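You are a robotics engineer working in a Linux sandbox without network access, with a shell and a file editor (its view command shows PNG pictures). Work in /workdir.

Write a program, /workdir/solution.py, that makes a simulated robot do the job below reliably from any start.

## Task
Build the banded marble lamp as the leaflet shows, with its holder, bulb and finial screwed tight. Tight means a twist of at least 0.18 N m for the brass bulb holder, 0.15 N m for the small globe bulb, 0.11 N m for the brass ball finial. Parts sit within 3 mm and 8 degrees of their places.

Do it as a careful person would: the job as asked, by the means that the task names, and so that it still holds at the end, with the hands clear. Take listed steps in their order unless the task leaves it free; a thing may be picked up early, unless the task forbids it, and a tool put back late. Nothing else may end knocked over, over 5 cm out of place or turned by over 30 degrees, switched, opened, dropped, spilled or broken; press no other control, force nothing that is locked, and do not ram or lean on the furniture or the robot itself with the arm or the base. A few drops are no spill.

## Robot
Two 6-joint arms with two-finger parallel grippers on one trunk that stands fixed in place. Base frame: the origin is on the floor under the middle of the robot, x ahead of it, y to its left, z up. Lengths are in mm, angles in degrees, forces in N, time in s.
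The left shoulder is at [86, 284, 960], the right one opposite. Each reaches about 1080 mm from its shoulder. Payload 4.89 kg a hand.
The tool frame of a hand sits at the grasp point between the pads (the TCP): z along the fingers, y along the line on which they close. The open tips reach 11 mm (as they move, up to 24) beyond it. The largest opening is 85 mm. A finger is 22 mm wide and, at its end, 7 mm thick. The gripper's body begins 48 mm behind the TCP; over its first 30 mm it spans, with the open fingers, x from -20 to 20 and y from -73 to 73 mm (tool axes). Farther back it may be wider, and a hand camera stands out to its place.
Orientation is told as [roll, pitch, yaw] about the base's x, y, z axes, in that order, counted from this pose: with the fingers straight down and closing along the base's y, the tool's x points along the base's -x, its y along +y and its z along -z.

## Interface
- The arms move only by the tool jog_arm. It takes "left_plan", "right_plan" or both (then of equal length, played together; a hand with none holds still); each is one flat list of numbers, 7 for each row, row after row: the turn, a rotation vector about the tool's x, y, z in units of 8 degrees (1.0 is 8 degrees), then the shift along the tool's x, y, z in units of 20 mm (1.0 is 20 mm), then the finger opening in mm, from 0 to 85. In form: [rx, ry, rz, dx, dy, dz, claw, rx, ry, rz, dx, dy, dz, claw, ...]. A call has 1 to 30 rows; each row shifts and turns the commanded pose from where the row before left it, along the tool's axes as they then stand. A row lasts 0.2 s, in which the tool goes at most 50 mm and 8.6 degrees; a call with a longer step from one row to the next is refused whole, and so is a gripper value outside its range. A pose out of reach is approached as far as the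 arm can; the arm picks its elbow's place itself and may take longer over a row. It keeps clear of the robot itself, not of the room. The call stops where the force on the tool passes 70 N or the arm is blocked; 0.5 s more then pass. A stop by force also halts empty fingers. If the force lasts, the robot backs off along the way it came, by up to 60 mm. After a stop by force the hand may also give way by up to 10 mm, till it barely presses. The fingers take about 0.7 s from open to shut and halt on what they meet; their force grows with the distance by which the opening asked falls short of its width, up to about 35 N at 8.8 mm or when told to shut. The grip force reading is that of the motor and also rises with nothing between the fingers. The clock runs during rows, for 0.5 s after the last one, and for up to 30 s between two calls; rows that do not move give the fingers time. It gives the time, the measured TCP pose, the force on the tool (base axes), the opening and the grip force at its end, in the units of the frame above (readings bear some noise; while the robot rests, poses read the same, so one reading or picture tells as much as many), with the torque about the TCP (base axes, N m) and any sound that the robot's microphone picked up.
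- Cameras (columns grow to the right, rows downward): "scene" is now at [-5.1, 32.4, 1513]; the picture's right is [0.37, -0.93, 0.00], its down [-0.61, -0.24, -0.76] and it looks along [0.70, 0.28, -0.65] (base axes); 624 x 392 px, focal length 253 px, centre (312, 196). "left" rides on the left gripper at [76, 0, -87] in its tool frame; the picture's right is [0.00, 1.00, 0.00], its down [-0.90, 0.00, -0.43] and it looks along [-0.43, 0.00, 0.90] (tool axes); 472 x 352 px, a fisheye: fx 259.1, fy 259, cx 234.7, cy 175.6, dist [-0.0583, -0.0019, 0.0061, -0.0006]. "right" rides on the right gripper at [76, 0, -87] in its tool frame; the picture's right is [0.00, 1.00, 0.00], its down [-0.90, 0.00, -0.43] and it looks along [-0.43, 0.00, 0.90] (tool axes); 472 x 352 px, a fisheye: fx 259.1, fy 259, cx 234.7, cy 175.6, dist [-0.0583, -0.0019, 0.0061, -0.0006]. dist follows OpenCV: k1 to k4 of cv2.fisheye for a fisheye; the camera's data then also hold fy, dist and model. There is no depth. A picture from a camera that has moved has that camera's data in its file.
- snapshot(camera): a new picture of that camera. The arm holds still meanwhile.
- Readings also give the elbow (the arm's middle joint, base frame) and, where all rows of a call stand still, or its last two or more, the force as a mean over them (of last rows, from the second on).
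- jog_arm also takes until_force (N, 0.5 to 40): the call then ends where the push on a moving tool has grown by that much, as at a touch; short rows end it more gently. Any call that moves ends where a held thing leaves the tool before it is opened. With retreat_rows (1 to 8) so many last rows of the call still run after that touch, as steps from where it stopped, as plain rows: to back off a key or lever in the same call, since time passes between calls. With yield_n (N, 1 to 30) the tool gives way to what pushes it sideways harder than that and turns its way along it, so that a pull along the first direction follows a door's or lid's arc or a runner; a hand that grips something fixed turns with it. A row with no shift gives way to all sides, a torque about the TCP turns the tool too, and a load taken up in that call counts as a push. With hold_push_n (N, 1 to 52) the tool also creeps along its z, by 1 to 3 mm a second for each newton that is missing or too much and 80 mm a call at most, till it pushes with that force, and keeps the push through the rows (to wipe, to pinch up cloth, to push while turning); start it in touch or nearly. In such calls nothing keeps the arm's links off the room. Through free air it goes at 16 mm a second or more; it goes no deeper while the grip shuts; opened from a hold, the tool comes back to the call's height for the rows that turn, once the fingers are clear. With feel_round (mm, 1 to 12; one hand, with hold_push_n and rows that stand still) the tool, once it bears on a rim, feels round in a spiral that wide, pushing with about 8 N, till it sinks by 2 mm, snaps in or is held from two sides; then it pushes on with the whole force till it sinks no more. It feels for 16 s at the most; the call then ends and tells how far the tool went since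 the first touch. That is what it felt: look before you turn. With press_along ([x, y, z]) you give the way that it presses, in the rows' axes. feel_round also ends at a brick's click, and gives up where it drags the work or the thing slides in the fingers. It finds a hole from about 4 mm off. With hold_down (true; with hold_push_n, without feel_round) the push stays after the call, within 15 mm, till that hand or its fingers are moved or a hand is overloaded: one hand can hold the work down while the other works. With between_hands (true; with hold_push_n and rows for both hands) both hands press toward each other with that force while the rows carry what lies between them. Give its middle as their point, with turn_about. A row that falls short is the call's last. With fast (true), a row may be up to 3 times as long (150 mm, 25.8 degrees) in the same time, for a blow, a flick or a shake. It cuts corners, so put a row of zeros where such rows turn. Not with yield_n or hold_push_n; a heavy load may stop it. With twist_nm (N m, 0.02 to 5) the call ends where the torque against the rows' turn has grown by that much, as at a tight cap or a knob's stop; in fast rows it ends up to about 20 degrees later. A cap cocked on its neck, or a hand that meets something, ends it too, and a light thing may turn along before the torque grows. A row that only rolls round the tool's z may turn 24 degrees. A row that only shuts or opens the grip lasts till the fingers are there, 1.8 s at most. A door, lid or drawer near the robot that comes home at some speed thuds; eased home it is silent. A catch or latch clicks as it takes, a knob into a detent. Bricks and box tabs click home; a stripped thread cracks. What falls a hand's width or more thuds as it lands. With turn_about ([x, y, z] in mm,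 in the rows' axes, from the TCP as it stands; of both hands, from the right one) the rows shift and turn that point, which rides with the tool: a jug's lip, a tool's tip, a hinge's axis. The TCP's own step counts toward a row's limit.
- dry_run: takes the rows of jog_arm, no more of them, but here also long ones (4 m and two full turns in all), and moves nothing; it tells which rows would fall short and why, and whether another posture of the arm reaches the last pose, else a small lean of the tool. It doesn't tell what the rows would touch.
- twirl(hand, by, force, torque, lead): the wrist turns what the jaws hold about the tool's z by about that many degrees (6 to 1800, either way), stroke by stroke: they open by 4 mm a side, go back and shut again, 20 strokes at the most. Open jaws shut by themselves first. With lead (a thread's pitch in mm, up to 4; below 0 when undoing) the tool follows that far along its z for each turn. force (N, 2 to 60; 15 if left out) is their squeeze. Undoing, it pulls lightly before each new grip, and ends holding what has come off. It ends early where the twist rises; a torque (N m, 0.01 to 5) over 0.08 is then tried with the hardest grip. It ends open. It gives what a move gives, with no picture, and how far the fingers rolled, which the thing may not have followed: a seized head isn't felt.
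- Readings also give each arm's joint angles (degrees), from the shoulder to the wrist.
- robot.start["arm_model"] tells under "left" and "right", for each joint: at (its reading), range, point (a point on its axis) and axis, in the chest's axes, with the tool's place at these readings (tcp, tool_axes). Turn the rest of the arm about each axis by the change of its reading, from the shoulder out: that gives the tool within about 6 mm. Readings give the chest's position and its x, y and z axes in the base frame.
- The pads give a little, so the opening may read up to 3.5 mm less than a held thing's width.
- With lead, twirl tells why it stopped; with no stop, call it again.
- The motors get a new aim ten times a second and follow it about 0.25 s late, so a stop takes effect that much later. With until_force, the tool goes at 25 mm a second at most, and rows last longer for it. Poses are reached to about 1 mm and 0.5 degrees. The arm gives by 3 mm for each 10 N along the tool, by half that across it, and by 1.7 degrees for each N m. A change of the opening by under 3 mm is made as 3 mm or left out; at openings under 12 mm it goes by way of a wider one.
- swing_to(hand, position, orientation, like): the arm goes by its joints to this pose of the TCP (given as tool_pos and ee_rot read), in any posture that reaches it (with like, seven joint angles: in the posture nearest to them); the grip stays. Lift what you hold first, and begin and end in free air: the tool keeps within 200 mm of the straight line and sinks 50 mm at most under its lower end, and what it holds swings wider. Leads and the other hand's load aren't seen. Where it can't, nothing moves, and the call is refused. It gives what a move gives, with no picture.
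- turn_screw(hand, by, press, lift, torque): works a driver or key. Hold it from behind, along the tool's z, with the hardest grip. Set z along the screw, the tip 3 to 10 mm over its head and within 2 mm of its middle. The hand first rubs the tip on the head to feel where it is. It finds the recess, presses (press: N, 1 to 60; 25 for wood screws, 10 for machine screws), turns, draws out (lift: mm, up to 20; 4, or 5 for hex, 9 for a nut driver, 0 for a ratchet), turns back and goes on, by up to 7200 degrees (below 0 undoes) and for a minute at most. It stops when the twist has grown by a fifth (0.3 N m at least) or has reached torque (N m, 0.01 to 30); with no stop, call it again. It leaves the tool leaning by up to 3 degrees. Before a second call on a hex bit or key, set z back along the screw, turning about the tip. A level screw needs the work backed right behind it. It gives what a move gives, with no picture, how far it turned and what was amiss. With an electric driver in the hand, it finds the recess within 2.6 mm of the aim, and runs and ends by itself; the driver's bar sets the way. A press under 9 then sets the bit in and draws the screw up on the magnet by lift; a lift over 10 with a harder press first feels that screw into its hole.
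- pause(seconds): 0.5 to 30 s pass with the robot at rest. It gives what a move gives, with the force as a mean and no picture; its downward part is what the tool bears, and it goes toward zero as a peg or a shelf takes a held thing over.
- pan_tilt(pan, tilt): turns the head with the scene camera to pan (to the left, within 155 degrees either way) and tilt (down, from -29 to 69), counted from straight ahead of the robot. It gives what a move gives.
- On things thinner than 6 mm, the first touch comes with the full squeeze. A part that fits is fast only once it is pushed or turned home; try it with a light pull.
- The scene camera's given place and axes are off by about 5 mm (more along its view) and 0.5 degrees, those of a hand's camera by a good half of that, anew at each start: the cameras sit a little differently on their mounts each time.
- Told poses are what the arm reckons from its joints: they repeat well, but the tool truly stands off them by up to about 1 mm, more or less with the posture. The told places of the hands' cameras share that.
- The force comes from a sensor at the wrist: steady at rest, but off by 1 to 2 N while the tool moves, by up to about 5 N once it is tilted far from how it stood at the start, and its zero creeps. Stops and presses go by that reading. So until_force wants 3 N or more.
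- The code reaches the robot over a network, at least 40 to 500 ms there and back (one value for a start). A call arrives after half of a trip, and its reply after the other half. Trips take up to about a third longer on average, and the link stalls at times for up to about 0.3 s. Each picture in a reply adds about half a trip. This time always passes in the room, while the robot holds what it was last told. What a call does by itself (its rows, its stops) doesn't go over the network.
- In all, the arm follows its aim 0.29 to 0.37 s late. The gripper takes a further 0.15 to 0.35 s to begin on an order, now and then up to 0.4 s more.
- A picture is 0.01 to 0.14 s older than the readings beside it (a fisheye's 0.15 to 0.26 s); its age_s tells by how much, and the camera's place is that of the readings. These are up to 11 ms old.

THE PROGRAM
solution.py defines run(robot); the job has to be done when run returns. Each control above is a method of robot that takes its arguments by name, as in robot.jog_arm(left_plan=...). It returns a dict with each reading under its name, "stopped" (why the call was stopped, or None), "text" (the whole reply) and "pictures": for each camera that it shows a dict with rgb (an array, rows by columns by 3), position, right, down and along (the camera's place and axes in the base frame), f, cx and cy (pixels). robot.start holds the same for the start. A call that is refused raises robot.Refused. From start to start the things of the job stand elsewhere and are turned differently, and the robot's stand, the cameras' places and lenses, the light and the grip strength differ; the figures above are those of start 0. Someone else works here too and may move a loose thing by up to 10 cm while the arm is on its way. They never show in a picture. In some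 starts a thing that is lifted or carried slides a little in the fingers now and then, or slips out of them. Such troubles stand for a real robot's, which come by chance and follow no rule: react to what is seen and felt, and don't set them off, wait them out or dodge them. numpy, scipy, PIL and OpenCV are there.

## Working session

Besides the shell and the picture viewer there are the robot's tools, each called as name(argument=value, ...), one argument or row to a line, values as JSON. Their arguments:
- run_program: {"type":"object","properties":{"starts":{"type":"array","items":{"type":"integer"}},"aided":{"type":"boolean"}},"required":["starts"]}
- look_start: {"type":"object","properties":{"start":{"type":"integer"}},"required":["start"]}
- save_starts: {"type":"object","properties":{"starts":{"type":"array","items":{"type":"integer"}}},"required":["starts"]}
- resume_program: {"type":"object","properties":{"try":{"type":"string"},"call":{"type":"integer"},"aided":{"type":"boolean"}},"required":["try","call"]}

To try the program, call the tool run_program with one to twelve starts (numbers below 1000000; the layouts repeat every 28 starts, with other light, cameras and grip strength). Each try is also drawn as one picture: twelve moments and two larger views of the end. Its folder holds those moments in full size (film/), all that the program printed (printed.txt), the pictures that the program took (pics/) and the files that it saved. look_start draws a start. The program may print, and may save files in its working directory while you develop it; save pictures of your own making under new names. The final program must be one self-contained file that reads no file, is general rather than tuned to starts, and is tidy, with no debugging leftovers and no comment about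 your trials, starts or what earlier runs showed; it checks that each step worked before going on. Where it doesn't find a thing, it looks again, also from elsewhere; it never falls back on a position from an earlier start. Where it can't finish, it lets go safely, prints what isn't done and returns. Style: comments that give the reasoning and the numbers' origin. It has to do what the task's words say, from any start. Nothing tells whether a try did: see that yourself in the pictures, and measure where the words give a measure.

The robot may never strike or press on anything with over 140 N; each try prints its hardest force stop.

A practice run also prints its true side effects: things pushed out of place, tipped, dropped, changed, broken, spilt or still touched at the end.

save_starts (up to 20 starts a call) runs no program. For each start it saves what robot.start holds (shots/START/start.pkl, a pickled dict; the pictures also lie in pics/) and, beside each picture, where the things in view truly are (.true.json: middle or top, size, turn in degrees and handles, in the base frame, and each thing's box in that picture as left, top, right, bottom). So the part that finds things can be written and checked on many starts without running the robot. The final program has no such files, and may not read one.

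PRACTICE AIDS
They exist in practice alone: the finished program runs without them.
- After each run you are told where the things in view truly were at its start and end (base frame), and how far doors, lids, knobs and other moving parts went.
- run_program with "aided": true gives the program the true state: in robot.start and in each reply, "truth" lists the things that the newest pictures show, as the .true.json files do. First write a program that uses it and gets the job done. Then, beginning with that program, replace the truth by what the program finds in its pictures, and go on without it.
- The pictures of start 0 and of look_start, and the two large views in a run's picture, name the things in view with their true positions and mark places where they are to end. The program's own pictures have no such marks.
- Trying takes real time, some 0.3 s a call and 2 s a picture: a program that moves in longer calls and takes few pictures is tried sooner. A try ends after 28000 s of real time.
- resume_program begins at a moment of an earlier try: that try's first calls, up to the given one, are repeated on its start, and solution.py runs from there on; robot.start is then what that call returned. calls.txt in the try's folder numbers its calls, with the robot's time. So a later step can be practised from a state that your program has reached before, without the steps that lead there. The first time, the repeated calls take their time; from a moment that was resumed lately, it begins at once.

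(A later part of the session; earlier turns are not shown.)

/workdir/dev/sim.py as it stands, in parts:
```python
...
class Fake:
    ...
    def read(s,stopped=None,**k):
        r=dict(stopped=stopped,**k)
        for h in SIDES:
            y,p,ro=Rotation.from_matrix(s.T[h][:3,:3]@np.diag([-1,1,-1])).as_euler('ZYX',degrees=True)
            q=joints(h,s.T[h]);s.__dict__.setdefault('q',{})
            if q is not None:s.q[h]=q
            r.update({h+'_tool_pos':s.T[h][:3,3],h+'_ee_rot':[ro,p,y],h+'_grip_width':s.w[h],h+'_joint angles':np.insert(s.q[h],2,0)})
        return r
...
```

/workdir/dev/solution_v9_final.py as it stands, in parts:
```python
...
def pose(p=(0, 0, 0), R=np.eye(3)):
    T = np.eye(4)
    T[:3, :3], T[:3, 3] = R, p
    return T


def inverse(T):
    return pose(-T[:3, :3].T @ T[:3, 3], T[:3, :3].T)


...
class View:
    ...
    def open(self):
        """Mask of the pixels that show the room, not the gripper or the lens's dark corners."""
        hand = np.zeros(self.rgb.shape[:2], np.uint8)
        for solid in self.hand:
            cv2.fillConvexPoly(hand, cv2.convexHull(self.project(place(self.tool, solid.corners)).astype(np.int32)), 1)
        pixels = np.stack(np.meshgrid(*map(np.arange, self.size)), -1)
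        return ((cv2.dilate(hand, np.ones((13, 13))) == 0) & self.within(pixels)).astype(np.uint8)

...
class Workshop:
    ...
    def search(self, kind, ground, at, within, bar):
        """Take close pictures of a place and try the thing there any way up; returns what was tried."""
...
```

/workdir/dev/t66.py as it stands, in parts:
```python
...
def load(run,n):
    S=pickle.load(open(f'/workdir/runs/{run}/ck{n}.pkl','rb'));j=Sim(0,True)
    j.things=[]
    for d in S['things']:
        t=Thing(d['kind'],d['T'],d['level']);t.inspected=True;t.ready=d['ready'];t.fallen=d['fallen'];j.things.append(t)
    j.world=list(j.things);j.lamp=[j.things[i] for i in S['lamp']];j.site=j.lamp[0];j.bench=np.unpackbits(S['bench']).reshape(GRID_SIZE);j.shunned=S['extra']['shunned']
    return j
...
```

View /tmp/m.png

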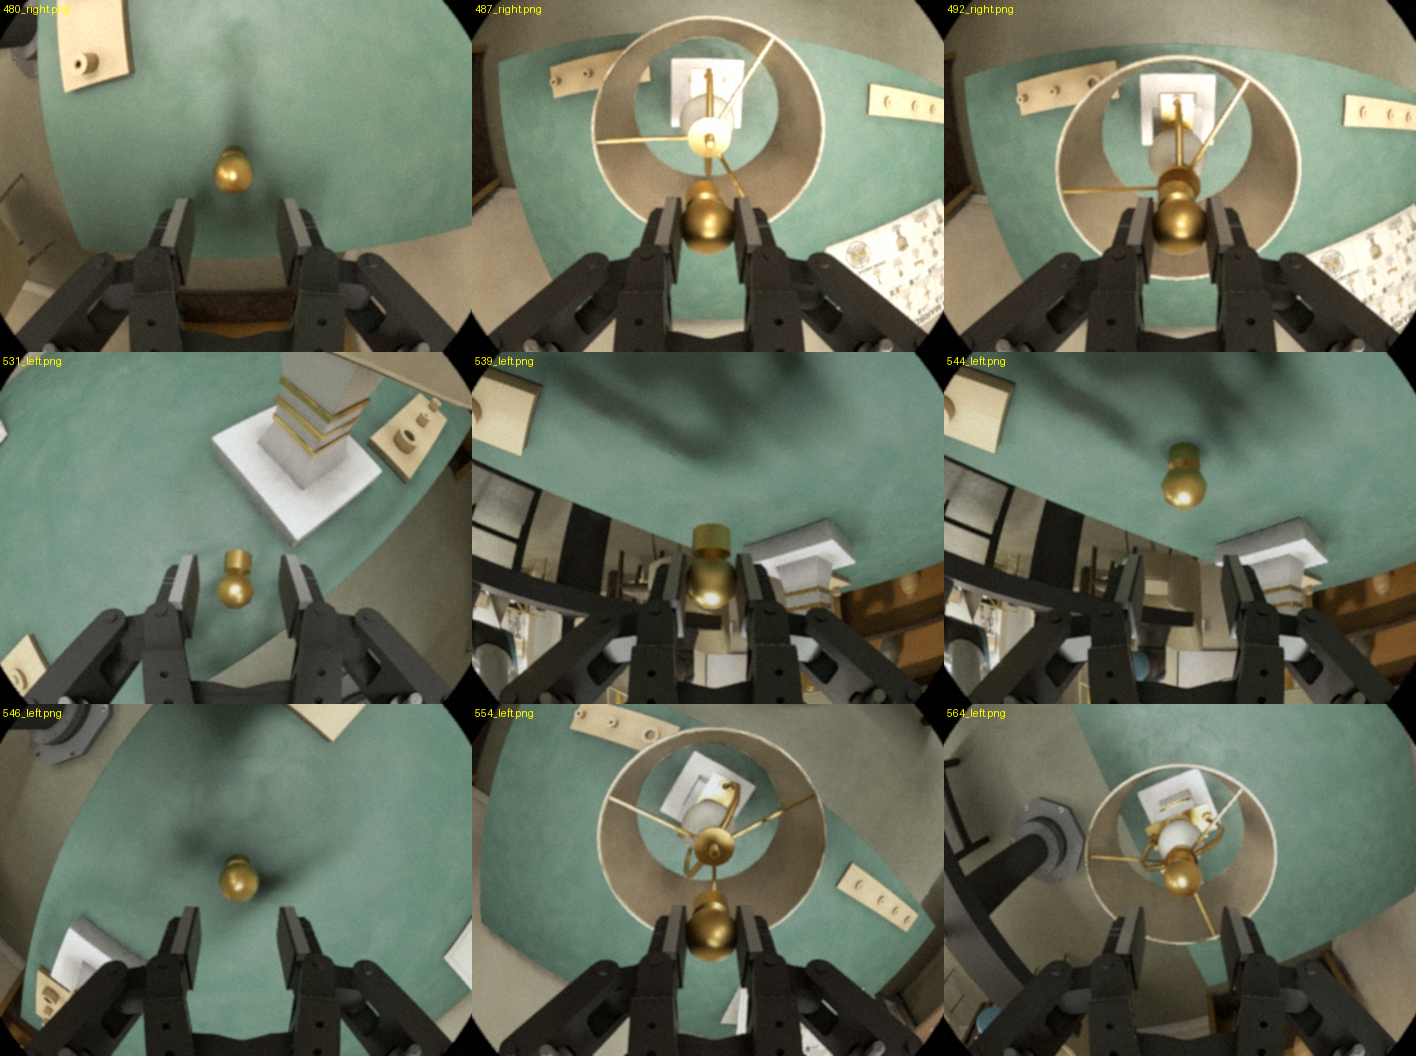

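```bash
cd /workdir; cat dev/harness.py | head -90; cat dev/lg.sh; grep -n "finial" runs/031_start88/log.txt | tail -22 | cut -c1-220
```

```text
# ---------------- dev harness (not in the final file) ----------------
import pickle, time, os, traceback, json
np.set_printoptions(precision=1, suppress=True, linewidth=200)
KIND={'marble lamp foot':'foot','short marble block':'short block','brass band':'band','thin marble block':'thin block','tall marble block':'tall block','harp saddle':'saddle','brass lamp harp':'harp','small lampshade':'shade','brass bulb holder':'holder','small globe bulb':'bulb','brass ball finial':'finial','oak parts stand':'stand','oak peg board':'peg board'}
class Dev:
    n=0;job=None;log=None;truth=[];looks=[];t=0;drop=False
def note(*a):
    Dev.log.write(f'[{Dev.n} {Dev.t:.0f}s] '+' '.join(str(x) for x in a)+'\n');Dev.log.flush()
class Spy:
    def __init__(s,r): s.r=r;s.start=r.start;s.Refused=r.Refused
    def __getattr__(s,name):
        def f(**k):
            try: o=getattr(s.r,name)(**k)
            except s.r.Refused as e: note('REFUSED',name,e);raise
            Dev.n+=1
            if o.get('truth'): Dev.truth=o['truth']
            if name!='snapshot':
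                Dev.t=o['time_s'];h='left' if 'left_plan' in k or k.get('hand')=='left' else 'right'
                opt={a:(np.round(b,2).tolist() if a!='hand' else b) for a,b in k.items() if 'plan' not in a}
                note('   ',name[:5],h[0],len(k.get(h+'_plan',[]))//7,opt or '',o[h+'_tool_pos'],o[h+'_ee_rot'],'F',o[h+'_contact_force'],'T',o[h+'_torque'],'w',o[h+'_grip_width'],(o['stopped'] or '')[:400 if name=='twirl' else 75],
                  {a:v for a,v in o.items() if not a.startswith(('left_','right_','chest','head','time','text','truth','pictures','stopped','left joints','right joints'))} or '')
            return o
        return f
def state(j):
    ix={id(t):i for i,t in enumerate(j.things)}
    return dict(n=Dev.n,things=[dict(kind=t.kind,T=t.T,level=t.level,inspected=t.inspected,doubted=t.doubted,fallen=t.fallen,ready=t.ready) for t in j.things],extra=dict(shunned=j.shunned,fruitless=j.fruitless),lost=[(t.kind,t.T,t.fallen) for t in j.lost],site=None if j.site is None else ix.get(id(j.site),j.site.T),source={h:a.source for h,a in j.arms.items()},lamp=[ix[id(t)] for t in j.lamp],bench=None if j.bench is None else np.packbits(j.bench),
      arms={h:(a.mount.error,a.opening,ix.get(id(a.held)),a.in_hand) for h,a in j.arms.items()})
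def restore(j,S):
    Dev.n=S['n'];j.things=[]
    for d in S['things']:
        t=Thing(d['kind'],d['T'],d['level']);t.inspected=d['inspected'];t.doubted=d.get('doubted',False);t.fallen=d.get('fallen',False);t.ready=d.get('ready',False);j.things.append(t)
    for k,T,f in S.get('lost',[]): j.lost.append(Thing(k,T));j.lost[-1].fallen=f
    x=S.get('site',S['lamp'][0] if S['lamp'] else None);j.site=None if x is None else j.things[x] if isinstance(x,int) else Thing('foot',x)
    j.lamp=[j.things[i] for i in S['lamp']];j.bench=None if S['bench'] is None else np.unpackbits(S['bench']).reshape(GRID_SIZE)
    j.__dict__.update(S.get('extra',{}))
    for h,(e,o,i,H) in S['arms'].items():
        j.arms[h].source=S.get('source',{}).get(h)
        a=j.arms[h];a.mount.correct(e-a.mount.error);a.opening=o;a.held=None if i is None else j.things[i];a.in_hand=H
def err(t):
    c=[a for a in Dev.truth if KIND.get(a['name'])==t.kind]
    if not c: return ''
    a=min(c,key=lambda a:np.linalg.norm(t.middle-a['centre']))
    return f"err {t.middle-a['centre']} tilt {angle(t.T[:3,2],UP):.0f}/{a['tilt']} yaw {(bearing(t.T[:3,0])-a['yaw']+45)%90-45:.1f}"
def wrap(cls,name,before=None,after=None):
    f=getattr(cls,name)
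    def g(s,*a,**k):
        x=before(s,*a,**k) if before else None
        try: r=f(s,*a,**k)
        except Trouble as e:
            if name in('confirm','see_held'): after(s,x,None,*a,**k)
            raise
        if after: after(s,x,r,*a,**k)
        return r
    setattr(cls,name,g)
def install():
    def looked(s,x,v):
        pickle.dump(dict(state(Dev.job),side=s.side,tool=v.tool,opening=v.opening,jpg=cv2.imencode('.png',v.rgb)[1],cam=dict(f=v.focal[0],fy=v.focal[1],cx=v.centre[0],cy=v.centre[1],dist=v.dist),truth=Dev.truth,bench=None),Dev.looks);Dev.looks.flush();note('    look')
    wrap(Arm,'look',None,looked)
    def ck(s,*a,**k):
        pickle.dump(state(s),open(f'ck{Dev.n}.pkl','wb'));note('CKPT',len(s.lamp),getattr(a[0],'kind','') if a else '',f'cpu {time.process_time():.0f}')
    wrap(Fitter,'next_move',ck);wrap(Fitter,'clear_hands',ck)
    wrap(Fitter,'pick',lambda s,a,p,g:note('PICK',p.kind,a.side,'lean',g.lean,'w',g.width,p.middle))
    wrap(Fitter,'put',lambda s,a,T:note('PUT',T[:3,3],T[2,:3]))
    wrap(Fitter,'mate',lambda s,a,st,*r:note('MATE',st.kind),lambda s,x,r,a,st,*b:note('  reached',round(a.held.T[2,3]-TABLE,1),'of',st.rests))
    wrap(Workshop,'find_on_lamp',None,lambda s,x,r,st,v:note('  ONLAMP',st.kind,round(r.T[2,3]-TABLE,1),round(r.score,2),len(s.lamp),err(r)))
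    wrap(Workshop,'hunt',lambda s,k,g:note('HUNTING',k),lambda s,x,r,k,g:note('HUNT',k,(s.things[-1].middle,s.things[-1].T[2,:3],round(s.things[-1].score,2),err(s.things[-1])) if k not in missing(s.things) else 'not found'))
    wrap(Fitter,'push',lambda s,a,p,f,l:note('PUSH',p.kind,a.side,p.middle,(l-f)[:3,3]))
    travel=Workshop.travel;rng=np.random.default_rng(int(os.getcwd().split('start')[-1].split('/')[0]) if 'start' in os.getcwd() else None);play=Arm.play
    def dropping(s,arm,T):
        Dev.drop=arm.held is not None and rng.random()<DROP(arm.held.kind)
        travel(s,arm,T)
    def played(s,rows,**k):
        if Dev.drop:
            Dev.drop=False;i=int(rng.integers(max(1,len(rows)//4),max(2,min(len(rows)-3,26))));w=min(85,s.width+25);note('DROPPED',s.held.kind)
            s.link.call('jog_arm',**{s.side+'_plan':[float(v) for n,row in enumerate(rows[:i+3]) for v in (*row[:3]/8,*row[3:]/20,w if n>=i else 0)]});rows=[np.zeros(6)]*3
        return play(s,rows,**k)
    Workshop.travel=dropping;Arm.play=played
    wrap(Arm,'feel_round',lambda s:note('FEELROUND',s.held.kind,round(s.held.T[2,3]-TABLE,1)))
    wrap(Workshop,'confirm',lambda s,g,v:g[0].T,lambda s,x,r,g,v:note('  confirm',g[0].kind,len(g),'moved',g[0].T[:3,3]-x[:3,3],turn_vector(g[0].T[:3,:3]@x[:3,:3].T),'sup',round(support(g,v,s.things) or 0,2),err(g[0]),err(g[-1]) if len(g)>1 else ''))
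    wrap(Workshop,'see_held',lambda s,a,v:(a.held.T,support([a.held],[v],s.things)),lambda s,x,r,a,v:note('  held moved',a.held.middle-place(x[0],a.held.shape.middle),turn_vector(a.held.T[:3,:3]@x[0][:3,:3].T),'sup',round(x[1] or 0,2),round(r or 0,2),err(a.held)))
    wrap(Workshop,'survey',None,lambda s,x,r:note('SURVEY missing',missing(s.things),[(t.kind,round(t.score,2)) for t in s.things],{h:a.mount.error for h,a in s.arms.items()}))
    old=Trouble.__init__
    Trouble.__init__=lambda s,m,*d:(old(s,m,*d),note('TROUBLE',m))[0]
def run(robot):
    Dev.log=open('log.txt','w');Dev.looks=open('looks.pkl','wb');install()
    Dev.job=j=Fitter(Spy(robot))
    if RESUME: restore(j,pickle.load(open(RESUME,'rb')))
    try: MAIN(j)
#!/bin/bash
# lg.sh run from to : log lines between call numbers
awk -v a=${2:-0} -v b=${3:-99999} '{n=substr($1,2)+0} n>=a && n<=b' /workdir/runs/$1/log.txt | sed 's/array(//g; s/np.float64//g; s/, /,/g; s/stopped in row/STOP/; s/the force on the tool changed by as much.*asked/touch/; s/the force on the tool changed by .*/touch/' | cut -c1-${4:-230}
30:[28 71s] SURVEY missing [] [('leaflet', np.float64(0.75)), ('peg board', np.float64(0.87)), ('stand', np.float64(0.7)), ('foot', np.float64(0.75)), ('shade', np.float64(0.69)), ('harp', np.float64(0.68)), ('holder', n
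108:[91 270s] SURVEY missing [] [('leaflet', np.float64(0.75)), ('peg board', np.float64(0.87)), ('stand', np.float64(0.76)), ('foot', np.float64(0.78)), ('shade', np.float64(0.71)), ('harp', np.float64(0.75)), ('holder'
156:[123 366s] PICK finial left lean -4 w 27 [719.2 242.7 752.2]
161:[127 385s]   confirm finial 1 moved [-0.4 -0.3 -0. ] [-0.   0.   1.7] sup 0.54  
176:[139 413s]   confirm finial 1 moved [-0.7  2.2  0. ] [-0. -0. -0.] sup 0.76  
549:[393 1321s] PICK finial left lean 0 w 27 [689.3 292.2 759.9]
554:[397 1340s]   confirm finial 1 moved [ 0.1 -0.7  0. ] [-0. -0.  0.] sup 0.62  
559:[401 1350s] TROUBLE the finial has slipped out
593:[433 1434s] HUNTING finial
601:[440 1464s] HUNT finial (array([684.7, 296.9, 760. ]), array([-0., -0.,  1.]), np.float64(0.64), '')
602:[440 1464s] SURVEY missing [] [('foot', np.float64(0.78)), ('short block', np.float64(0.82)), ('band', np.float64(0.71)), ('thin block', np.float64(0.8)), ('band', np.float64(0.68)), ('thin block', np.float64(0.84)),
608:[444 1482s]   confirm finial 1 moved [-0.  -0.  -0.2] [-0.1  0.2  1.3] sup 0.61  
609:[444 1482s] PICK finial left lean 0 w 27 [684.6 296.9 759.8]
612:[446 1488s]   confirm finial 1 moved [ 0.3 -0.1 -0.1] [-0.3  0.   0.1] sup 0.7  
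618:[451 1500s] MATE finial
```

```bash
cd /workdir; cat src/30_cam.py
```

```text
# ======================================================================================
# The gripper's shape, for sight lines and for clearance. It is a parallel linkage, so
# the fingertips advance as it shuts.
# ======================================================================================

PAD_HALF, PAD_LENGTH = 11.0, 37.5
CAMERA = pose((76.3, 0, -86.6), turn(Y, -25.48) @ turn(UP, 90))  # as told, in the tool frame


def fingertip(opening):
    """How far the tips reach beyond the TCP (measured by touching the bench)."""
    return float(np.interp(opening, [0, 12, 30, 43, 56, 70, 85], [24.4, 24.5, 23.8, 22.6, 20.1, 16.5, 11.3]))


def slab(half_x, outline):
    """Corners of a (y, z) outline drawn out along the tool's x."""
    return np.array([(x, y, z) for x in (-half_x, half_x) for y, z in outline], float)


def bar(a, b, radius):
    """Outline of a link between two pivots."""
    return [np.add(end, radius * d[:2]) for end in (a, b) for d in circle(6)]


def finger_parts(opening):
    """Corners of each finger's pad, its back, its knuckle and its two links."""
    w, tip = opening / 2, fingertip(opening)
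    root = tip - PAD_LENGTH
    inner, outer = (w + 7.7, tip - 44.5), (w + 25.7, tip - 51)
    crank = np.interp(opening, [0, 43, 85], [55, 61, 62]), np.interp(opening, [0, 43, 85], [-63, -74, -87])
    parts = [slab(PAD_HALF, [(w, tip), (w + 7, tip), (w + 7, root), (w, root)]),
             slab(7.5, [(w + 7, tip - 6), (w + 11.5, tip - 8), (w + 14, root - 4), (w + 7, root - 4)]),
             slab(7.5, bar(inner, outer, 7.5)),
             slab(19.5, bar(inner, (13.2, -77), 6.5)),
             slab(13.5, bar(outer, crank, 7.5))]
    return parts + [corners * [1, -1, 1] for corners in parts]


PALM = slab(20.0, [(-20, -48), (20, -48), (42, -78), (42, -102), (-42, -102), (-42, -78)])


@functools.cache
def gripper(opening):
    return [Solid(corners) for corners in finger_parts(opening) + [PALM]]


# ======================================================================================
# Pictures from the hand cameras
# ======================================================================================

EDGE_SLOPE = 7.0  # grey levels per pixel that make half an edge; grain gives about 2


class Mount:
    """How a camera truly sits against its told pose, and its true focal length against the told one."""

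    def __init__(self):
        self.error = np.zeros(7)  # shift, turn vector (camera axes) and zoom in per cent
        self.T = np.eye(4)

    def correct(self, step):
        self.error = self.error + step
        self.T = pose(self.error[:3], turn(self.error[3:6], 1))


class View:
    """One picture, with the tool's pose and opening when it was taken."""

    def __init__(self, picture, side, tool, opening, mount):
        self.side, self.tool, self.opening = side, tool, opening
        self.mount = mount  # shared by all views of this camera, and refined in place
        self.focal = np.array([picture['f'], picture['fy']])
        self.centre = np.array([picture['cx'], picture['cy']])
        self.dist = np.asarray(picture['dist'])
        self.rgb = picture['rgb']
        self.size = np.array(self.rgb.shape[1::-1])
        # Brightness and two colour differences. Colour counts more, because it marks the
        # parts' outlines on the green bench while shadows and highlights change brightness.
        mix = np.array([[0.3, 0.4, 0.3], [2.0, -2.0, 0.0], [0.0, 0.9, -0.9]], np.float32)
        self.image = cv2.GaussianBlur(self.rgb.astype(np.float32) @ mix.T, (0, 0), 0.7)
        self.hand = gripper(round(opening))

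    @property
    def T(self):
        return self.tool @ CAMERA @ self.mount.T

    def project(self, points, T=None):
        """Pixels of base-frame points, by OpenCV's fisheye model."""
        T = self.T if T is None else T
        p = (points - T[:3, 3]) @ T[:3, :3]
        off = np.sqrt(p[..., 0] ** 2 + p[..., 1] ** 2) + 1e-9
        theta = np.minimum(np.arctan2(off, p[..., 2]), 1.5)
        k, t2 = self.dist, theta * theta
        scale = theta * (1 + t2 * (k[0] + t2 * (k[1] + t2 * (k[2] + t2 * k[3])))) / off
        return p[..., :2] * scale[..., None] * self.focal * (1 + self.mount.error[6] / 100) + self.centre

    def within(self, pixels, border=3):
        """Inside the frame and inside the lens's image circle (265 px)."""
        radius = np.sqrt(((pixels - self.centre) ** 2).sum(-1))
        return (pixels > border).all(-1) & (pixels < self.size - 1 - border).all(-1) & (radius < 262 - border)

    def sample(self, image, pixels):
        flat = pixels.reshape(len(pixels), -1, 2).astype(np.float32)
        values = cv2.remap(image, flat, None, cv2.INTER_LINEAR, borderMode=cv2.BORDER_REPLICATE)
        return values.reshape(pixels.shape[:-1] + image.shape[2:])

    def open(self):
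        """Mask of the pixels that show the room, not the gripper or the lens's dark corners."""
        hand = np.zeros(self.rgb.shape[:2], np.uint8)
        for solid in self.hand:
            cv2.fillConvexPoly(hand, cv2.convexHull(self.project(place(self.tool, solid.corners)).astype(np.int32)), 1)
        pixels = np.stack(np.meshgrid(*map(np.arange, self.size)), -1)
        return ((cv2.dilate(hand, np.ones((13, 13))) == 0) & self.within(pixels)).astype(np.uint8)

    def green(self):
        """1 where a pixel shows the bench, lit or shaded, and 0 elsewhere."""
        rgb = cv2.GaussianBlur(self.rgb.astype(np.float32), (0, 0), 0.8)
        tint = (rgb[..., 1] - rgb[..., 0]) / (rgb[..., 1] + rgb[..., 0] + 20)
        # Each picture has its own colour cast, so the bench in it sets the scale.
        bench = np.median(np.r_[tint[(tint > 0.05) & (rgb[..., 1] > 60)], 0.09])
        return np.clip((tint / np.float32(bench) - 0.35) / 0.3, 0, 1)

    def behind_hand(self, points, grow):
        hidden = np.zeros(len(points), bool)
        near = np.flatnonzero(self.sample(self.open, self.project(points)) == 0) if len(points) else ()
        if len(near):
            to_tool = inverse(self.tool)
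            points, eye = place(to_tool, points[near]), place(to_tool, self.T[:3, 3])
            hidden[near] = np.any([solid.hides(points, eye, grow) for solid in self.hand], axis=0)
        return hidden

    def behind(self, points, things):
        eye, hidden = self.T[:3, 3], np.zeros(len(points), bool)
        rays = unit(points - eye)
        for thing in things:
            to_it = thing.middle - eye
            near = np.flatnonzero(rays @ to_it > np.sqrt(max(to_it @ to_it - thing.shape.radius ** 2, 0)))
            if len(near):
                local = inverse(thing.T)
                for solid in thing.shape.solids:
                    hidden[near] |= solid.hides(place(local, points[near]), place(local, eye), 1.0)
        return hidden

    def contour(self, thing, others=()):
        """The thing's visible contour: base-frame points and their tangents."""
        eye = place(inverse(thing.T), self.T[:3, 3])
        points, tangents = thing.shape.contours(eye)
        keep = self.within(self.project(place(thing.T, points)))
        points, tangents = points[keep], tangents[keep]
        keep = np.ones(len(points), bool)
        if len(thing.shape.solids) > 1:
            for solid in thing.shape.solids:
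                keep &= ~solid.hides(points, eye, -0.4)
        points, tangents = place(thing.T, points[keep]), tangents[keep] @ thing.T[:3, :3].T
        keep = ~self.behind_hand(points, 0.8) & ~self.behind(points, [t for t in others if t is not thing])
        return points[keep], tangents[keep]

    def edges(self, points, tangents, reach, half=EDGE_SLOPE):
        """Look across the contour for the nearest strong edge, up to reach pixels away.

        Returns the pixels found, the contour's outward normals there and each edge's strength (0 to 1).
        """
        pixels = self.project(points)
        along = unit(self.project(points + 0.5 * tangents) - pixels)
        normals = along[:, ::-1] * [1, -1]
        steps = np.arange(-np.ceil(reach) - 1.5, np.ceil(reach) + 1.6, 0.5)
        grid = (pixels[:, None, None] + steps[:, None, None] * normals[:, None, None]
                + np.array([-1.2, 0, 1.2])[:, None] * along[:, None, None])
        profile = self.sample(self.image, grid).mean(2)
        slope = np.sqrt(((profile[:, 2:] - profile[:, :-2]) ** 2).sum(-1))
        left, middle, right, steps = slope[:, :-2], slope[:, 1:-1], slope[:, 2:], steps[2:-2]
        strength = middle ** 2 / (middle ** 2 + half ** 2)
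        merit = strength * ((middle >= left) & (middle >= right)) * np.exp(-(steps / reach) ** 2)
        if reach > 2:
            # No part is green: an edge with bench just outside it outranks highlights, shadows and the far side.
            green = self.sample(self.green, grid[:, :, 1])
            inside, outside = np.pad(green, ((0, 0), (1, 0)), 'edge')[:, :-5], np.pad(green, ((0, 0), (0, 1)), 'edge')[:, 5:]
            merit *= (1 - 0.7 * inside) * (1 + 1.5 * outside * (1 - inside))
        best = np.arange(len(points)), merit.argmax(1)
        bend = np.minimum(left[best] - 2 * middle[best] + right[best], -1e-6)
        offset = steps[best[1]] + 0.25 * np.clip((left[best] - right[best]) / bend, -1, 1)
        return pixels + offset[:, None] * normals, normals, strength[best] * (merit[best] > 0)


# ======================================================================================
# Fitting shapes to pictures
# ======================================================================================

# How far a pose may be off, as spreads of its shift and its turn about the base axes.
RESTING = (20, 20, 0.02, 0.02, 0.02, 20)  # on a known level: only x, y and yaw are open
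FREE = (20, 20, 10, 15, 15, 20)


def edge_equations(view, points, targets, normals):
    """Distances (px) from projected points to their edges, and their gradients in the base frame."""
    T = view.T
    pixels = view.project(points[:, None] + np.vstack([np.zeros(3), 0.1 * np.eye(3)]), T)
    slopes = ((pixels[:, 1:] - pixels[:, :1]) * normals[:, None]).sum(-1) / 0.1
    return ((targets - pixels[:, 0]) * normals).sum(-1), slopes


def twist_rows(points, slopes, about):
    return np.hstack([slopes, np.radians(cross(points - about, slopes))])


def fit(group, views, others=(), spread=RESTING, reaches=(5, 3, 2, 1.2), frame=None):
    """Move things as one body till their contours lie on the pictures' edges (robust Gauss-Newton).

    The spread holds along the axes and about the origin of frame; by default these are the
    base axes and the first thing's middle.
    """
    frame = pose(group[0].middle) if frame is None else frame
    axes = np.kron(np.eye(2), frame[:3, :3])
    prior, moved = axes @ np.diag(1 / np.square(spread, dtype=float)) @ axes.T, np.zeros(6)
    for reach in reaches:
        found = []
        for view, thing in itertools.product(views, group):
            points, tangents = view.contour(thing, others)
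            if len(points):
                found.append((view, thing, place(inverse(thing.T), points), *view.edges(points, tangents, reach)))
        for _ in range(2):
            H, g, about = prior.copy(), -prior @ moved, frame[:3, 3] + moved[:3]
            for view, thing, local, targets, normals, strength in found:
                points = place(thing.T, local)
                miss, slopes = edge_equations(view, points, targets, normals)
                rows = twist_rows(points, slopes, about)
                weight = strength / (1 + (2 * miss / reach) ** 2) ** 2
                H += (rows.T * weight) @ rows
                g += rows.T @ (weight * miss)
            step = np.linalg.solve(H, g)
            moved += step
            for thing in group:
                thing.T = shifted(turned(thing.T, turn(step[3:], 1), about), step[:3])
    return support(group, views, others)


def edge_marks(group, views, others=()):
    """For each visible contour sample, how well it lies on an edge (0 to 1)."""
    marks = [np.zeros(0)]
    for view, thing in itertools.product(views, group):
        points, tangents = view.contour(thing, others)
        if len(points):
            # The shapes are good to 0.8 mm, which close up is more than the pixel that the edges are good to.
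            slack = np.clip(0.8 * view.focal[0] / np.linalg.norm(points - view.T[:3, 3], axis=1), 1, 2)
            targets, _, strength = view.edges(points, tangents, min(2, 1.5 * slack.mean()))
            marks.append(strength * np.exp(-0.5 * ((targets - view.project(points)) ** 2).sum(-1) / slack ** 2))
    return np.concatenate(marks)


def support(group, views, others=()):
    """The share of the visible contour that lies on an edge, or None if too little of it is in view."""
    marks = edge_marks(group, views, others)
    return marks.mean() if len(marks) >= 12 else None


def pad_outline():
    """The front edges of the wide-open pads in the tool frame, where a true camera shows them."""
    near, far, inner, outer, tip = 10.0, -9.0, 42.1, 49.9, 9.5
    ends = [((near, inner + 1.5, tip), (near, outer - 0.5, tip)),
            ((near - 2, inner, tip), (far + 2, inner, tip)),
            ((far, inner, tip - 2), (far, inner, tip - 28)),
            ((near, outer, tip - 2), (near, outer, tip - 8))]
    samples = np.array([np.r_[p, unit(np.subtract(b, a))] for a, b in ends for p in line(a, b, 1.5)])
    samples = np.vstack([samples, samples * [1, -1, 1, 1, -1, 1]])
    return samples[:, :3], samples[:, 3:]


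MOUNT_SPREAD = (3, 3, 3, 0.3, 0.3, 0.3, 0.4)


def calibrate(things, views, reaches=(5, 3, 2, 1.5)):
    """Fit the things and both cameras' mounts together.

    The things fix the mounts at bench distance; the pads, whose place is known, fix them close up.
    """
    mounts = list({id(view.mount): view.mount for view in views}.values())
    first = 6 * len(things)
    spread = np.concatenate([RESTING if thing.level else FREE for thing in things] + [MOUNT_SPREAD] * len(mounts))
    pads = pad_outline()
    for reach in reaches:
        found = []
        for view in views:
            for i, thing in enumerate(things):
                if np.linalg.norm(view.T[:3, 3] - thing.middle) < 520:
                    points, tangents = view.contour(thing, things)
                    if len(points):
                        found.append((view, i, place(inverse(thing.T), points), reach, *view.edges(points, tangents, reach)))
            if view.opening > 84:
                points, tangents = place(view.tool, pads[0]), pads[1] @ view.tool[:3, :3].T
                found.append((view, None, points, 2.5 * reach, *view.edges(points, tangents, 2.5 * reach, 60)))
        for _ in range(2):
            H = np.diag(1 / spread ** 2)
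            g = -H @ np.concatenate([np.zeros(first)] + [mount.error for mount in mounts])
            for view, i, points, scale, targets, normals, strength in found:
                T = view.T
                points = points if i is None else place(things[i].T, points)
                miss, slopes = edge_equations(view, points, targets, normals)
                rows = np.column_stack([-twist_rows(place(inverse(T), points), slopes @ T[:3, :3], 0),
                                        ((targets - view.centre) * normals).sum(-1) / 100])
                index = first + 7 * mounts.index(view.mount) + np.arange(7)
                if i is not None:
                    rows = np.hstack([twist_rows(points, slopes, things[i].middle), rows])
                    index = np.r_[6 * i + np.arange(6), index]
                weight = strength / (1 + (2 * miss / scale) ** 2) ** 2
                H[np.ix_(index, index)] += (rows.T * weight) @ rows
                g[index] += rows.T @ (weight * miss)
            step = np.linalg.solve(H, g)
            for thing, change in zip(things, step[:first].reshape(-1, 6)):
                thing.T = shifted(turned(thing.T, turn(change[3:], 1), thing.middle), change[:3])
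            for mount, change in zip(mounts, step[first:].reshape(-1, 7)):
                mount.correct(change)
```

```bash
cd /workdir; cat > dev/t80.py <<'E'
import glob,re,sys
kind=sys.argv[1]
for f in sorted(glob.glob('runs/02[67]_start*/log.txt')+glob.glob('runs/03[0-3]_start*/log.txt')):
    L=open(f).read().split('\n'); i=0
    for i,l in enumerate(L):
        if l.endswith('MATE '+kind):
            out=[]
            for m in L[i+1:i+60]:
                if 'held moved' in m: out.append('H'+re.search(r'moved \[(.*?)\]',m).group(1).split()[2]+'/'+m.split('sup')[1].split()[1])
                elif 'until_force' in m:
                    z=re.search(r'\} \[(.*?)\]',m).group(1).split(',')[2] if ',' in re.search(r'\} \[(.*?)\]',m).group(1) else re.search(r'\} \[(.*?)\]',m).group(1).split()[2]
                    out.append('t%.1f'%(float(z)-740))
                elif 'FEELROUND' in m: out.append('FR')
                elif 'reached' in m: out.append('R'+m.split('reached')[1].split()[0])
                elif 'twirl' in m: out.append('tw'+(re.search(r"rolled': (-?[\d.]+)",m).group(1) if 'rolled' in m else '?'))
                elif 'TROUBLE' in m: out.append(m.split('TROUBLE')[1]);break
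                elif 'CKPT' in m: break
            print(f.split('/')[1][-12:],' '.join(out))
E
python3 dev/t80.py finial
```

```text
026_start52 H0.5/0.77 t314.7 R275.3 tw1050.0 tw900.0 tw230.0
026_start53 H0.3/0.72 t314.8 R274.8 tw1060.0 tw900.0 tw200.0
026_start54 H0.1/0.77 t314.8 R274.5 tw1040.0 tw900.0 tw228.0
026_start55 H0.4/0.74 t315.5 R274.9 tw1000.0 tw900.0 tw282.0
026_start56 H0.7/0.78 t315.5 R276.0 tw1050.0 tw900.0 tw230.0
026_start57 H-0.4/0.75 t314.7 R274.4 tw1040.0 tw900.0 tw225.0
026_start58 H0.5/0.79 t315.0 R275.3 tw1040.0 tw900.0 tw225.0
026_start59 H0.6/0.77 t315.0 R275.5 tw1030.0 tw900.0 tw229.0
026_start60 H-0.5/0.76 t315.0 R274.1 tw1040.0 tw900.0 tw229.0
026_start61 H0.4/0.7 t315.7 R275.4 tw1060.0 tw900.0 tw199.0
026_start62 H-0.1/0.77 t315.3 R274.6 tw1050.0 tw900.0 tw228.0
026_start63 H1.1/0.74 t315.0 R275.8 tw1060.0 tw900.0 tw201.0
027_start64 H0.1/0.77 t315.4 R274.6 tw1050.0 tw910.0 tw203.0
027_start65 H0.1/0.8 t314.4 R274.6 tw1040.0 tw900.0 tw228.0
027_start67 H0.3/0.72 t314.9 R274.7 tw1060.0 tw900.0 tw199.0
027_start69 H0.3/0.76 t315.4 R275.3 tw1070.0 tw890.0 tw205.0
027_start70 H0.3/0.78 t320.2 H-0.8/0.7 t316.9 t315.2 R274.1 tw1040.0 tw900.0 tw252.0
027_start71 H-0.4/0.76 t315.1 R274.1 tw1050.0 tw900.0 tw226.0
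027_start72 H-0.7/0.71 t315.4 R274.1 tw1040.0 tw900.0 tw235.0
027_start74 H1.3/0.74 t314.5 R275.1 tw1030.0 tw900.0 tw230.0
027_start75 H0.5/0.74 t315.2 R274.8 tw1030.0 tw900.0 tw235.0
030_start78 H0.2/0.84 t315.2 R274.9 tw1040.0 tw900.0 tw235.0
030_start79 H-0.1/0.76 t315.2 R274.7 tw1060.0 tw900.0 tw204.0
030_start80 H0.4/0.76 t315.3 R275.4 tw1060.0 tw900.0 tw204.0
030_start81 H0.8/0.76 t315.5 R275.4 tw1060.0 tw900.0 tw202.0
030_start82 H-0./0.72 t314.9 R274.9 tw1040.0 tw900.0 tw227.0
030_start83 H0.5/0.74 t315.6 R275.2 tw1040.0 tw900.0 tw225.0
030_start84 H0.2/0.73 t315.3 R274.9 tw1050.0 tw900.0 tw229.0
030_start85 H0.2/0.74 t315.0 R274.8 tw1040.0 tw900.0 tw228.0
030_start86 H0.8/0.74 t314.7 R275.7 tw1040.0 tw900.0 tw227.0
030_start87 H0.4/0.73 t315.2 R274.9 tw1050.0 tw900.0 tw229.0
031_start77 H0.3/0.66 t315.3 R275.9 tw1060.0 tw900.0 tw201.0
031_start88 H0.6/0.77 t314.7 R275.1 tw1070.0 tw900.0 tw205.0
031_start89 H0.2/0.7 t315.0 R274.8 tw1060.0 tw900.0 tw203.0
031_start90 H0./0.73 t315.2 R275.1 tw1050.0 tw900.0 tw225.0
031_start91 H0.9/0.79 t315.0 R275.6 tw1060.0 tw900.0 tw202.0
031_start92 H0.4/0.68 t314.8 R275.2 tw1060.0 tw900.0 tw205.0
031_start93 H0.3/0.78 t315.3 R275.0 tw1040.0 tw900.0 tw229.0
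031_start94 H-0.1/0.77 t315.4 R274.7 tw1060.0 tw900.0 tw199.0
031_start95 H0.5/0.82 t315.7 R274.8 tw1060.0 tw900.0 tw200.0
031_start96 H-0.1/0.77 t314.9 R274.3 tw1040.0 tw900.0 tw229.0
031_start97 H-0.8/0.69 t315.9 R273.9 tw1110.0 tw900.0 tw128.0
032_start101 H0.5/0.75 t315.2 R275.1 tw1070.0 tw900.0 tw200.0 t318.5 t308.8 t317.9 t309.1 t318.3 t308.8
032_start102 H-0.4/0.7 t314.9 R274.6 tw1030.0 tw900.0 tw227.0 t318.2 t308.5
032_start103 H-0.4/0.73 t315.1 R274.2 tw1030.0 tw900.0 tw230.0 t318.1 t308.3
032_start106 H-0.8/0.72 t315.3 R274.1 tw1060.0 tw900.0 tw204.0 t318.7 t308.7
032_start107 H0.2/0.71 t315.1 R274.8 tw1060.0 tw900.0 tw199.0 t318.6 t308.7
032_start108 H0.6/0.77 t314.6 R275.1 tw1060.0 tw900.0 tw201.0 t318.4 t309.2 t317.7 t308.9 t317.8 t308.9
032_start98 H-0.1/0.77 t315.6 R274.3 tw1050.0 tw900.0 tw227.0 t317.6 t309.4
032_start99 H-0.5/0.76 t315.6 R274.5 tw1050.0 tw900.0 tw229.0 t318.3 t308.9
033_start114 H-0.4/0.77 t316.0 R274.5 tw1060.0 tw900.0 tw201.0 t318.1 t308.6 t318.2 t309.4 t318.4 t309.2 t318.6 t308.8
033_start120 H0.5/0.72 t315.4 R275.4 tw1060.0 tw900.0 tw204.0 t318.1 t308.3 t318.2 t308.6 t317.7 t308.9 t318.2 t308.3
```

```bash
cd /workdir; for k in holder bulb shade; do echo "== $k"; python3 dev/t80.py $k | awk '{n=0;t=0;bad=0; for(i=2;i<=NF;i++){ if($i ~ /^t[0-9]/) t=1; if($i ~ /^H/ && t) bad=1; if($i=="FR") bad=1; if($i ~ /^H-([2-9]|1[0-9])/) bad=1 } if(bad) print}' | cut -c1-220; python3 dev/t80.py $k | wc -l; done
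```

```text
== holder
026_start53 H-0.4/0.73 t205.9 H-0.2/0.66 FR t199.9 R155.1 tw1070.0 tw375.0
026_start61 H-0.4/0.72 t205.2 H0.3/0.71 FR t199.2 R155.1 tw1060.0 tw361.0
026_start62 H-0.2/0.72 t205.3 H0./0.74 FR t199.8 R155.1 tw1050.0 tw381.0
027_start72 H0.2/0.7 t205.4 H-0.1/0.67 FR t198.6 R154.5 tw1050.0 tw383.0
027_start73 H-16.5/0.67 t214.6 R154.4 tw520.0 tw0.0 tw0.0 tw0.0 tw0.0 tw0.0 tw0.0 tw0.0  the holder does not run on its thread
030_start85 H-0.5/0.73 t205.1 H1.9/0.69 FR t199.1 R157.3 tw1060.0 tw374.0
031_start88 H-0.6/0.74 t203.7 H-0.2/0.74 R160.1 tw1070.0 tw565.0
031_start94 H0.3/0.68 t204.8 H0.1/0.67 FR t199.1 R155.9 tw1060.0 tw361.0
031_start95 H-0.3/0.84 t204.4 H0.3/0.76 FR t199.4 R155.9 tw1060.0 tw400.0
032_start98 H-0.4/0.88 t205.3 H0./0.76 FR t199.9 R155.7 tw1050.0 tw401.0
033_start112 H0.1/0.81 t204.2 H0.1/0.77 FR t199.4 R155.8 tw1060.0 tw382.0
70
== bulb
026_start54 H-0.2/0.85 t80.8 FR t66.2 R11.6
027_start67 H-0.3/0.73 t89.2 FR t70.4 R10.8
027_start70 H0./0.66 t83.0 FR t68.3 R11.6
027_start71 H-1.4/0.72 t84.2 FR t69.5 R11.3
030_start82 H0.2/0.82 t81.2 FR t67.1 R12.6
030_start87 H0.2/0.75 t247.0 H0.3/0.73 FR t237.2 R176.6 tw1060.0 tw9.0
031_start76 H1.2/0.77 t247.5 H0.1/0.82 FR t238.3 R177.4 tw1060.0 tw8.0
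031_start95 H-1.4/0.81 t77.4 H-0.2/0.72 FR t67.3 R7.3
032_start103 H0.6/0.7 t249.1 H0.3/0.71 FR t237.3 R176.9 tw1060.0 tw181.0
032_start105 H-0.2/0.59 t82.9 FR t69.2 R11.7
032_start99 H-0.4/0.72 t84.9 FR t70.2 R13.0
033_start110 H0.6/0.85 t82.0 FR t67.5 R13.0
141
== shade
026_start52 H-0.2/0.7 t311.4 H0.2/0.76 t277.3 R164.9
026_start53 H-0.6/0.84 t313.5 H0.2/0.85 t277.0 R163.7
026_start54 H1./0.68 t308.0 H0.1/0.76 t275.3 R166.0
026_start55 H-1.2/0.74 t314.1 H0.5/0.76 t278.4 R163.9
026_start56 H1.6/0.68 t309.0 H0.3/0.79 t274.8 R165.5
026_start57 H-0.4/0.72 t312.7 H0.5/0.77 t278.7 R165.6
026_start58 H-0.2/0.76 t312.9 H-0.1/0.82 t279.0 R164.3
026_start59 H0.2/0.7 t311.9 H0.2/0.72 t278.5 R166.3
026_start60 H-6./0.76 t317.4 H0.5/0.79 t281.6 R164.7
026_start61 H-1.3/0.64 t310.8 H0.3/0.69 t275.1 R163.6
026_start62 H-0.4/0.74 t309.0 H0.5/0.82 t275.3 R165.3
026_start63 H1./0.65 t309.9 H-0.1/0.78 t277.5 R166.5
027_start64 H-2.1/0.79 t314.1 H0.1/0.82 t277.3 R162.8
027_start65 H1.2/0.76 t310.5 H0.1/0.81 t278.8 R166.3
027_start67 H-0.1/0.81 t315.6 H-0.1/0.76 t278.7 R162.2
027_start69 H-0.1/0.75 t311.0 H0.4/0.82 t278.7 R165.7
027_start70 H-0.6/0.76 t316.8 H0.4/0.84 t280.1 R162.6
027_start71 H-1.2/0.68 t314.8 H0.7/0.73 t278.2 R164.9
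027_start72 H-0.1/0.61 t310.0 H0.4/0.76 t275.9 R165.7
027_start74 H-0.1/0.82 t312.4 H-0.4/0.82 t277.8 R162.8
027_start75 H-2.2/0.64 t312.4 H1.3/0.71 t275.6 R163.9
030_start78 H-0.9/0.69 t311.3 H0.6/0.76 t276.7 R165.0
030_start79 H0.2/0.75 t311.6 H0.8/0.76 t275.5 R161.9
030_start80 H0.7/0.67 t309.2 H0.2/0.75 t276.2 R165.5
030_start81 H-1.8/0.84 t312.7 H0.1/0.84 t275.8 R163.1
030_start82 H1./0.64 t309.8 H-0.2/0.7 t276.4 R166.0
030_start83 H-0.9/0.69 t312.8 H2.1/0.71 t277.6 R165.1
030_start84 H0.9/0.63 t308.9 H-0.3/0.67 t275.8 R165.9
030_start85 H-0.2/0.69 t310.9 H0.6/0.77 t276.9 R165.7
030_start86 H-1.1/0.8 t312.3 H-0.3/0.82 t276.8 R163.1
030_start87 H0.4/0.7 t310.7 H0.4/0.75 t277.4 R166.2
031_start76 H-3.3/0.79 t316.8 H-0.3/0.81 t277.9  the shade met nothing
031_start76 H-1.2/0.77 t312.0 H-3.5/0.81 t276.2  the shade met nothing
031_start76 H-0.4/0.82 t314.6 H0./0.82 t274.7  the shade met nothing
031_start76 H-0.8/0.77 t311.6 H0.5/0.74 t272.1  the shade met nothing
031_start76 H-5.1/0.8 t315.4 H-0.1/0.82 t275.4  the shade met nothing
031_start76 H-0.7/0.8 t313.2 H0.2/0.82 t273.7  the shade met nothing
031_start76 H-2./0.78 t314.3 H-0.7/0.79 t276.1  the shade met nothing
031_start76 H-0.3/0.82 t313.6 H-0./0.81 t274.6  the shade met nothing
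031_start77 H0.3/0.68 t309.9 H0.3/0.78 t276.4 R165.7
031_start88 H-0.3/0.79 t311.8 H0.6/0.81 t276.7 R164.9
031_start89 H0.8/0.63 t309.8 H-0.1/0.75 t276.0 R164.9
031_start90 H0./0.63 t311.4 H0.4/0.66 t277.6 R165.7
031_start91 H1.2/0.7 t308.6 H0.3/0.78 t276.5 R166.5
031_start92 H-1.2/0.78 t315.7 H0./0.82 t277.8 R162.0
031_start93 H-0.2/0.68 t311.5 H0.3/0.74 t276.6 R165.1
031_start94 H1.2/0.81 t315.2 H-0.2/0.8 t280.0 R163.6
031_start95 H0.3/0.81 t313.6 H0.1/0.86 t277.7 R163.2
031_start96 H-1.2/0.65 t313.4 H-0.1/0.7 t277.9 R164.4
031_start97 H-0.1/0.69 t311.1 H-1./0.68 t276.5 R163.9
032_start101 H-2.4/0.74 t315.5 H0.2/0.75 t277.3 R162.4
032_start102 H-0.1/0.8 t313.6 H0.2/0.81 t276.6 R162.6
032_start103 H-0.9/0.67 t310.5 H0.5/0.74 t275.9 R164.5
032_start106 H-0.8/0.68 t311.7 H0.6/0.75 t277.3 R165.3
032_start107 H0.4/0.72 t312.2 H0.2/0.78 t275.1 R161.6
032_start108 H-0.2/0.71 t309.5 H0.1/0.76 t275.7 R165.1
032_start98 H-0.8/0.65 t312.4 H-0.3/0.69 t277.2 R163.5
032_start99 H-3.4/0.66 t315.4 H0.1/0.72 t281.3 R165.7
033_start114 H0.2/0.72 t312.7 H0.2/0.77 t277.3 R163.7
033_start120 H-2.5/0.65 t310.6 H-0.7/0.71 t275.6 R163.1
63
```

```bash
cd /workdir; python3 - <<'E'
import json,numpy as np,sys
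sys.path.insert(0,'/workdir'); import solution as S
for n in ('487_right','492_right','554_left'):
    j=json.load(open(f'runs/034_start131/pics/{n}.json'))
    T=S.pose(j['position'],np.column_stack([j['right'],j['down'],j['along']]))@S.inverse(S.CAMERA)
    print(n,(T[:3,3]-[0,0,740]).round(1))
E
python3 dev/t80.py holder | grep -v FR | grep -o " R[0-9.]*" | sort | tr '\n' ' '; echo; python3 dev/t80.py bulb | grep -v FR | grep -o " R1[0-9][0-9][0-9.]*" | sort | tr '\n' ' '; echo; python3 dev/t80.py harp | cut -c1-150 | awk 'NF>8' | head -30
```

```text
487_right [777.7 -22.5 338.4]
492_right [752.4 -21.8 319.6]
554_left [774.5 -10.9 338. ]
 R154.3  R154.4  R154.5  R154.8  R154.8  R154.8  R154.8  R155.0  R155.0  R155.0  R155.0  R155.1  R155.1  R155.2  R155.2  R155.2  R155.2  R155.2  R155.2  R155.2  R155.3  R155.3  R155.3  R155.3  R155.3  R155.4  R155.4  R155.4  R155.4  R155.4  R155.5  R155.5  R155.5  R155.5  R155.5  R155.5  R155.5  R155.6  R155.6  R155.6  R155.6  R155.7  R155.7  R155.7  R155.7  R155.7  R155.8  R155.8  R155.8  R155.8  R155.9  R156.0  R156.1  R156.4  R157.1  R157.3  R159.7  R159.8  R160.0  R160.1 
 R175.3  R175.4  R175.6  R175.6  R175.7  R175.7  R175.8  R175.8  R175.8  R175.9  R175.9  R175.9  R175.9  R175.9  R175.9  R175.9  R176.0  R176.0  R176.0  R176.0  R176.0  R176.1  R176.1  R176.1  R176.1  R176.1  R176.1  R176.1  R176.2  R176.3  R176.3  R176.3  R176.3  R176.3  R176.3  R176.4  R176.4  R176.4  R176.4  R176.4  R176.5  R176.5  R176.5  R176.5  R176.5  R176.6  R176.6  R176.6  R176.6  R176.6  R176.7  R176.7  R176.7  R176.7  R176.8  R176.8  R176.9  R176.9  R177.0  R177.1  R177.1  R177.2  R177.3  R177.4  R177.6 
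032_start101 H-17.8/0.58 t327.6 H5.4/0.64 t280.2  the harp met nothing
032_start103 H-3.6/0.84 t313.5 H-0.9/0.87 t296.7 FR t276.3 H1.8/0.87 R149.9
032_start104 H0.8/0.81 t309.1 H-0.4/0.85 t274.2 H0.5/0.5 t388.9 H1.7/0.46 t306.6 H-2.6/0.51 t277.3 H0.1/0.57 R154.1
032_start108 H-1.4/0.78 t311.6 H-0.1/0.8 t274.0 H-3.5/0.48 t396.8 H-0.3/0.51 t314.0 H-0.3/0.54 t294.2 FR t275.2 H-2.4/0.55 R144.0
```

```bash
cd /workdir; cat > dev/sv.py <<'E'
import sys,glob,json,numpy as np
for run in sys.argv[1:]:
    fs=sorted(glob.glob(f'/workdir/runs/{run}/pics/*.json'))[3:]
    P=[np.array(json.load(open(f))['position']) for f in fs]; N=[int(f.split('/')[-1][:3]) for f in fs]
    first=P[:13]; s=[any(np.linalg.norm((p-q)[:2])<3 for q in first) for p in P]
    out=[N[max(0,i-3):i] for i in range(13,len(P)-2) if s[i] and s[i+1] and not s[i-1] and not s[i-2]]
    print(run,out,open(f'/workdir/runs/{run}/printed.txt').read().replace('; looking again','').split('\n')[:-2])
E
python3 dev/sv.py 034_start12{3,4,5,8} 034_start13{0,1,3}
```

```text
034_start123 [[232, 240, 243]] ['the thin block has slipped out']
034_start124 [[64, 66, 72], [210, 217, 219], [265, 268, 278]] ['the foot has been moved', 'the band has slipped out', 'the fingers shut to 43.6 mm on the bulb']
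034_start125 [[36, 41, 44]] ['the holder is not seen where it was']
034_start128 [[221, 229, 231], [288, 295, 299], [403, 410, 413]] ['the thin block has slipped out', 'the band has slipped out', 'the holder has slipped out']
034_start130 [[83, 89, 95], [170, 177, 183]] ['the holder is not seen where it was', 'the finial is not seen where it was']
034_start131 [[36, 41, 44], [77, 81, 84], [480, 487, 492]] ['the holder is not seen where it was', 'the holder has slipped out', 'the finial has got out of the fingers']
034_start133 [[169, 172, 178], [451, 458, 462]] ['the foot is not seen where it was', 'the fingers met something at the finial']
```

```bash
cd /workdir; cat > dev/pk.py <<'E'
import sys,glob
from PIL import Image, ImageDraw
fs=[]
for a in sys.argv[1:]:
    if 'start' in a: run=a
    else: fs+=glob.glob(f'/workdir/runs/{run}/pics/{int(a):03d}_*.png')
c=min(3,len(fs)); M=Image.new('RGB',(472*c,352*((len(fs)+c-1)//c)))
for i,f in enumerate(fs):
    im=Image.open(f).convert('RGB'); ImageDraw.Draw(im).text((3,3),f.split('/')[-3][-3:]+' '+f.split('/')[-1],fill=(255,255,0)); M.paste(im,(472*(i%c),352*(i//c)))
M.save('/tmp/m.png')
E
python3 dev/pk.py 034_start130 83 89 95 170 177 183 034_start133 451 458 462 034_start124 268 278 034_start125 44
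```

```text
(no output)
```

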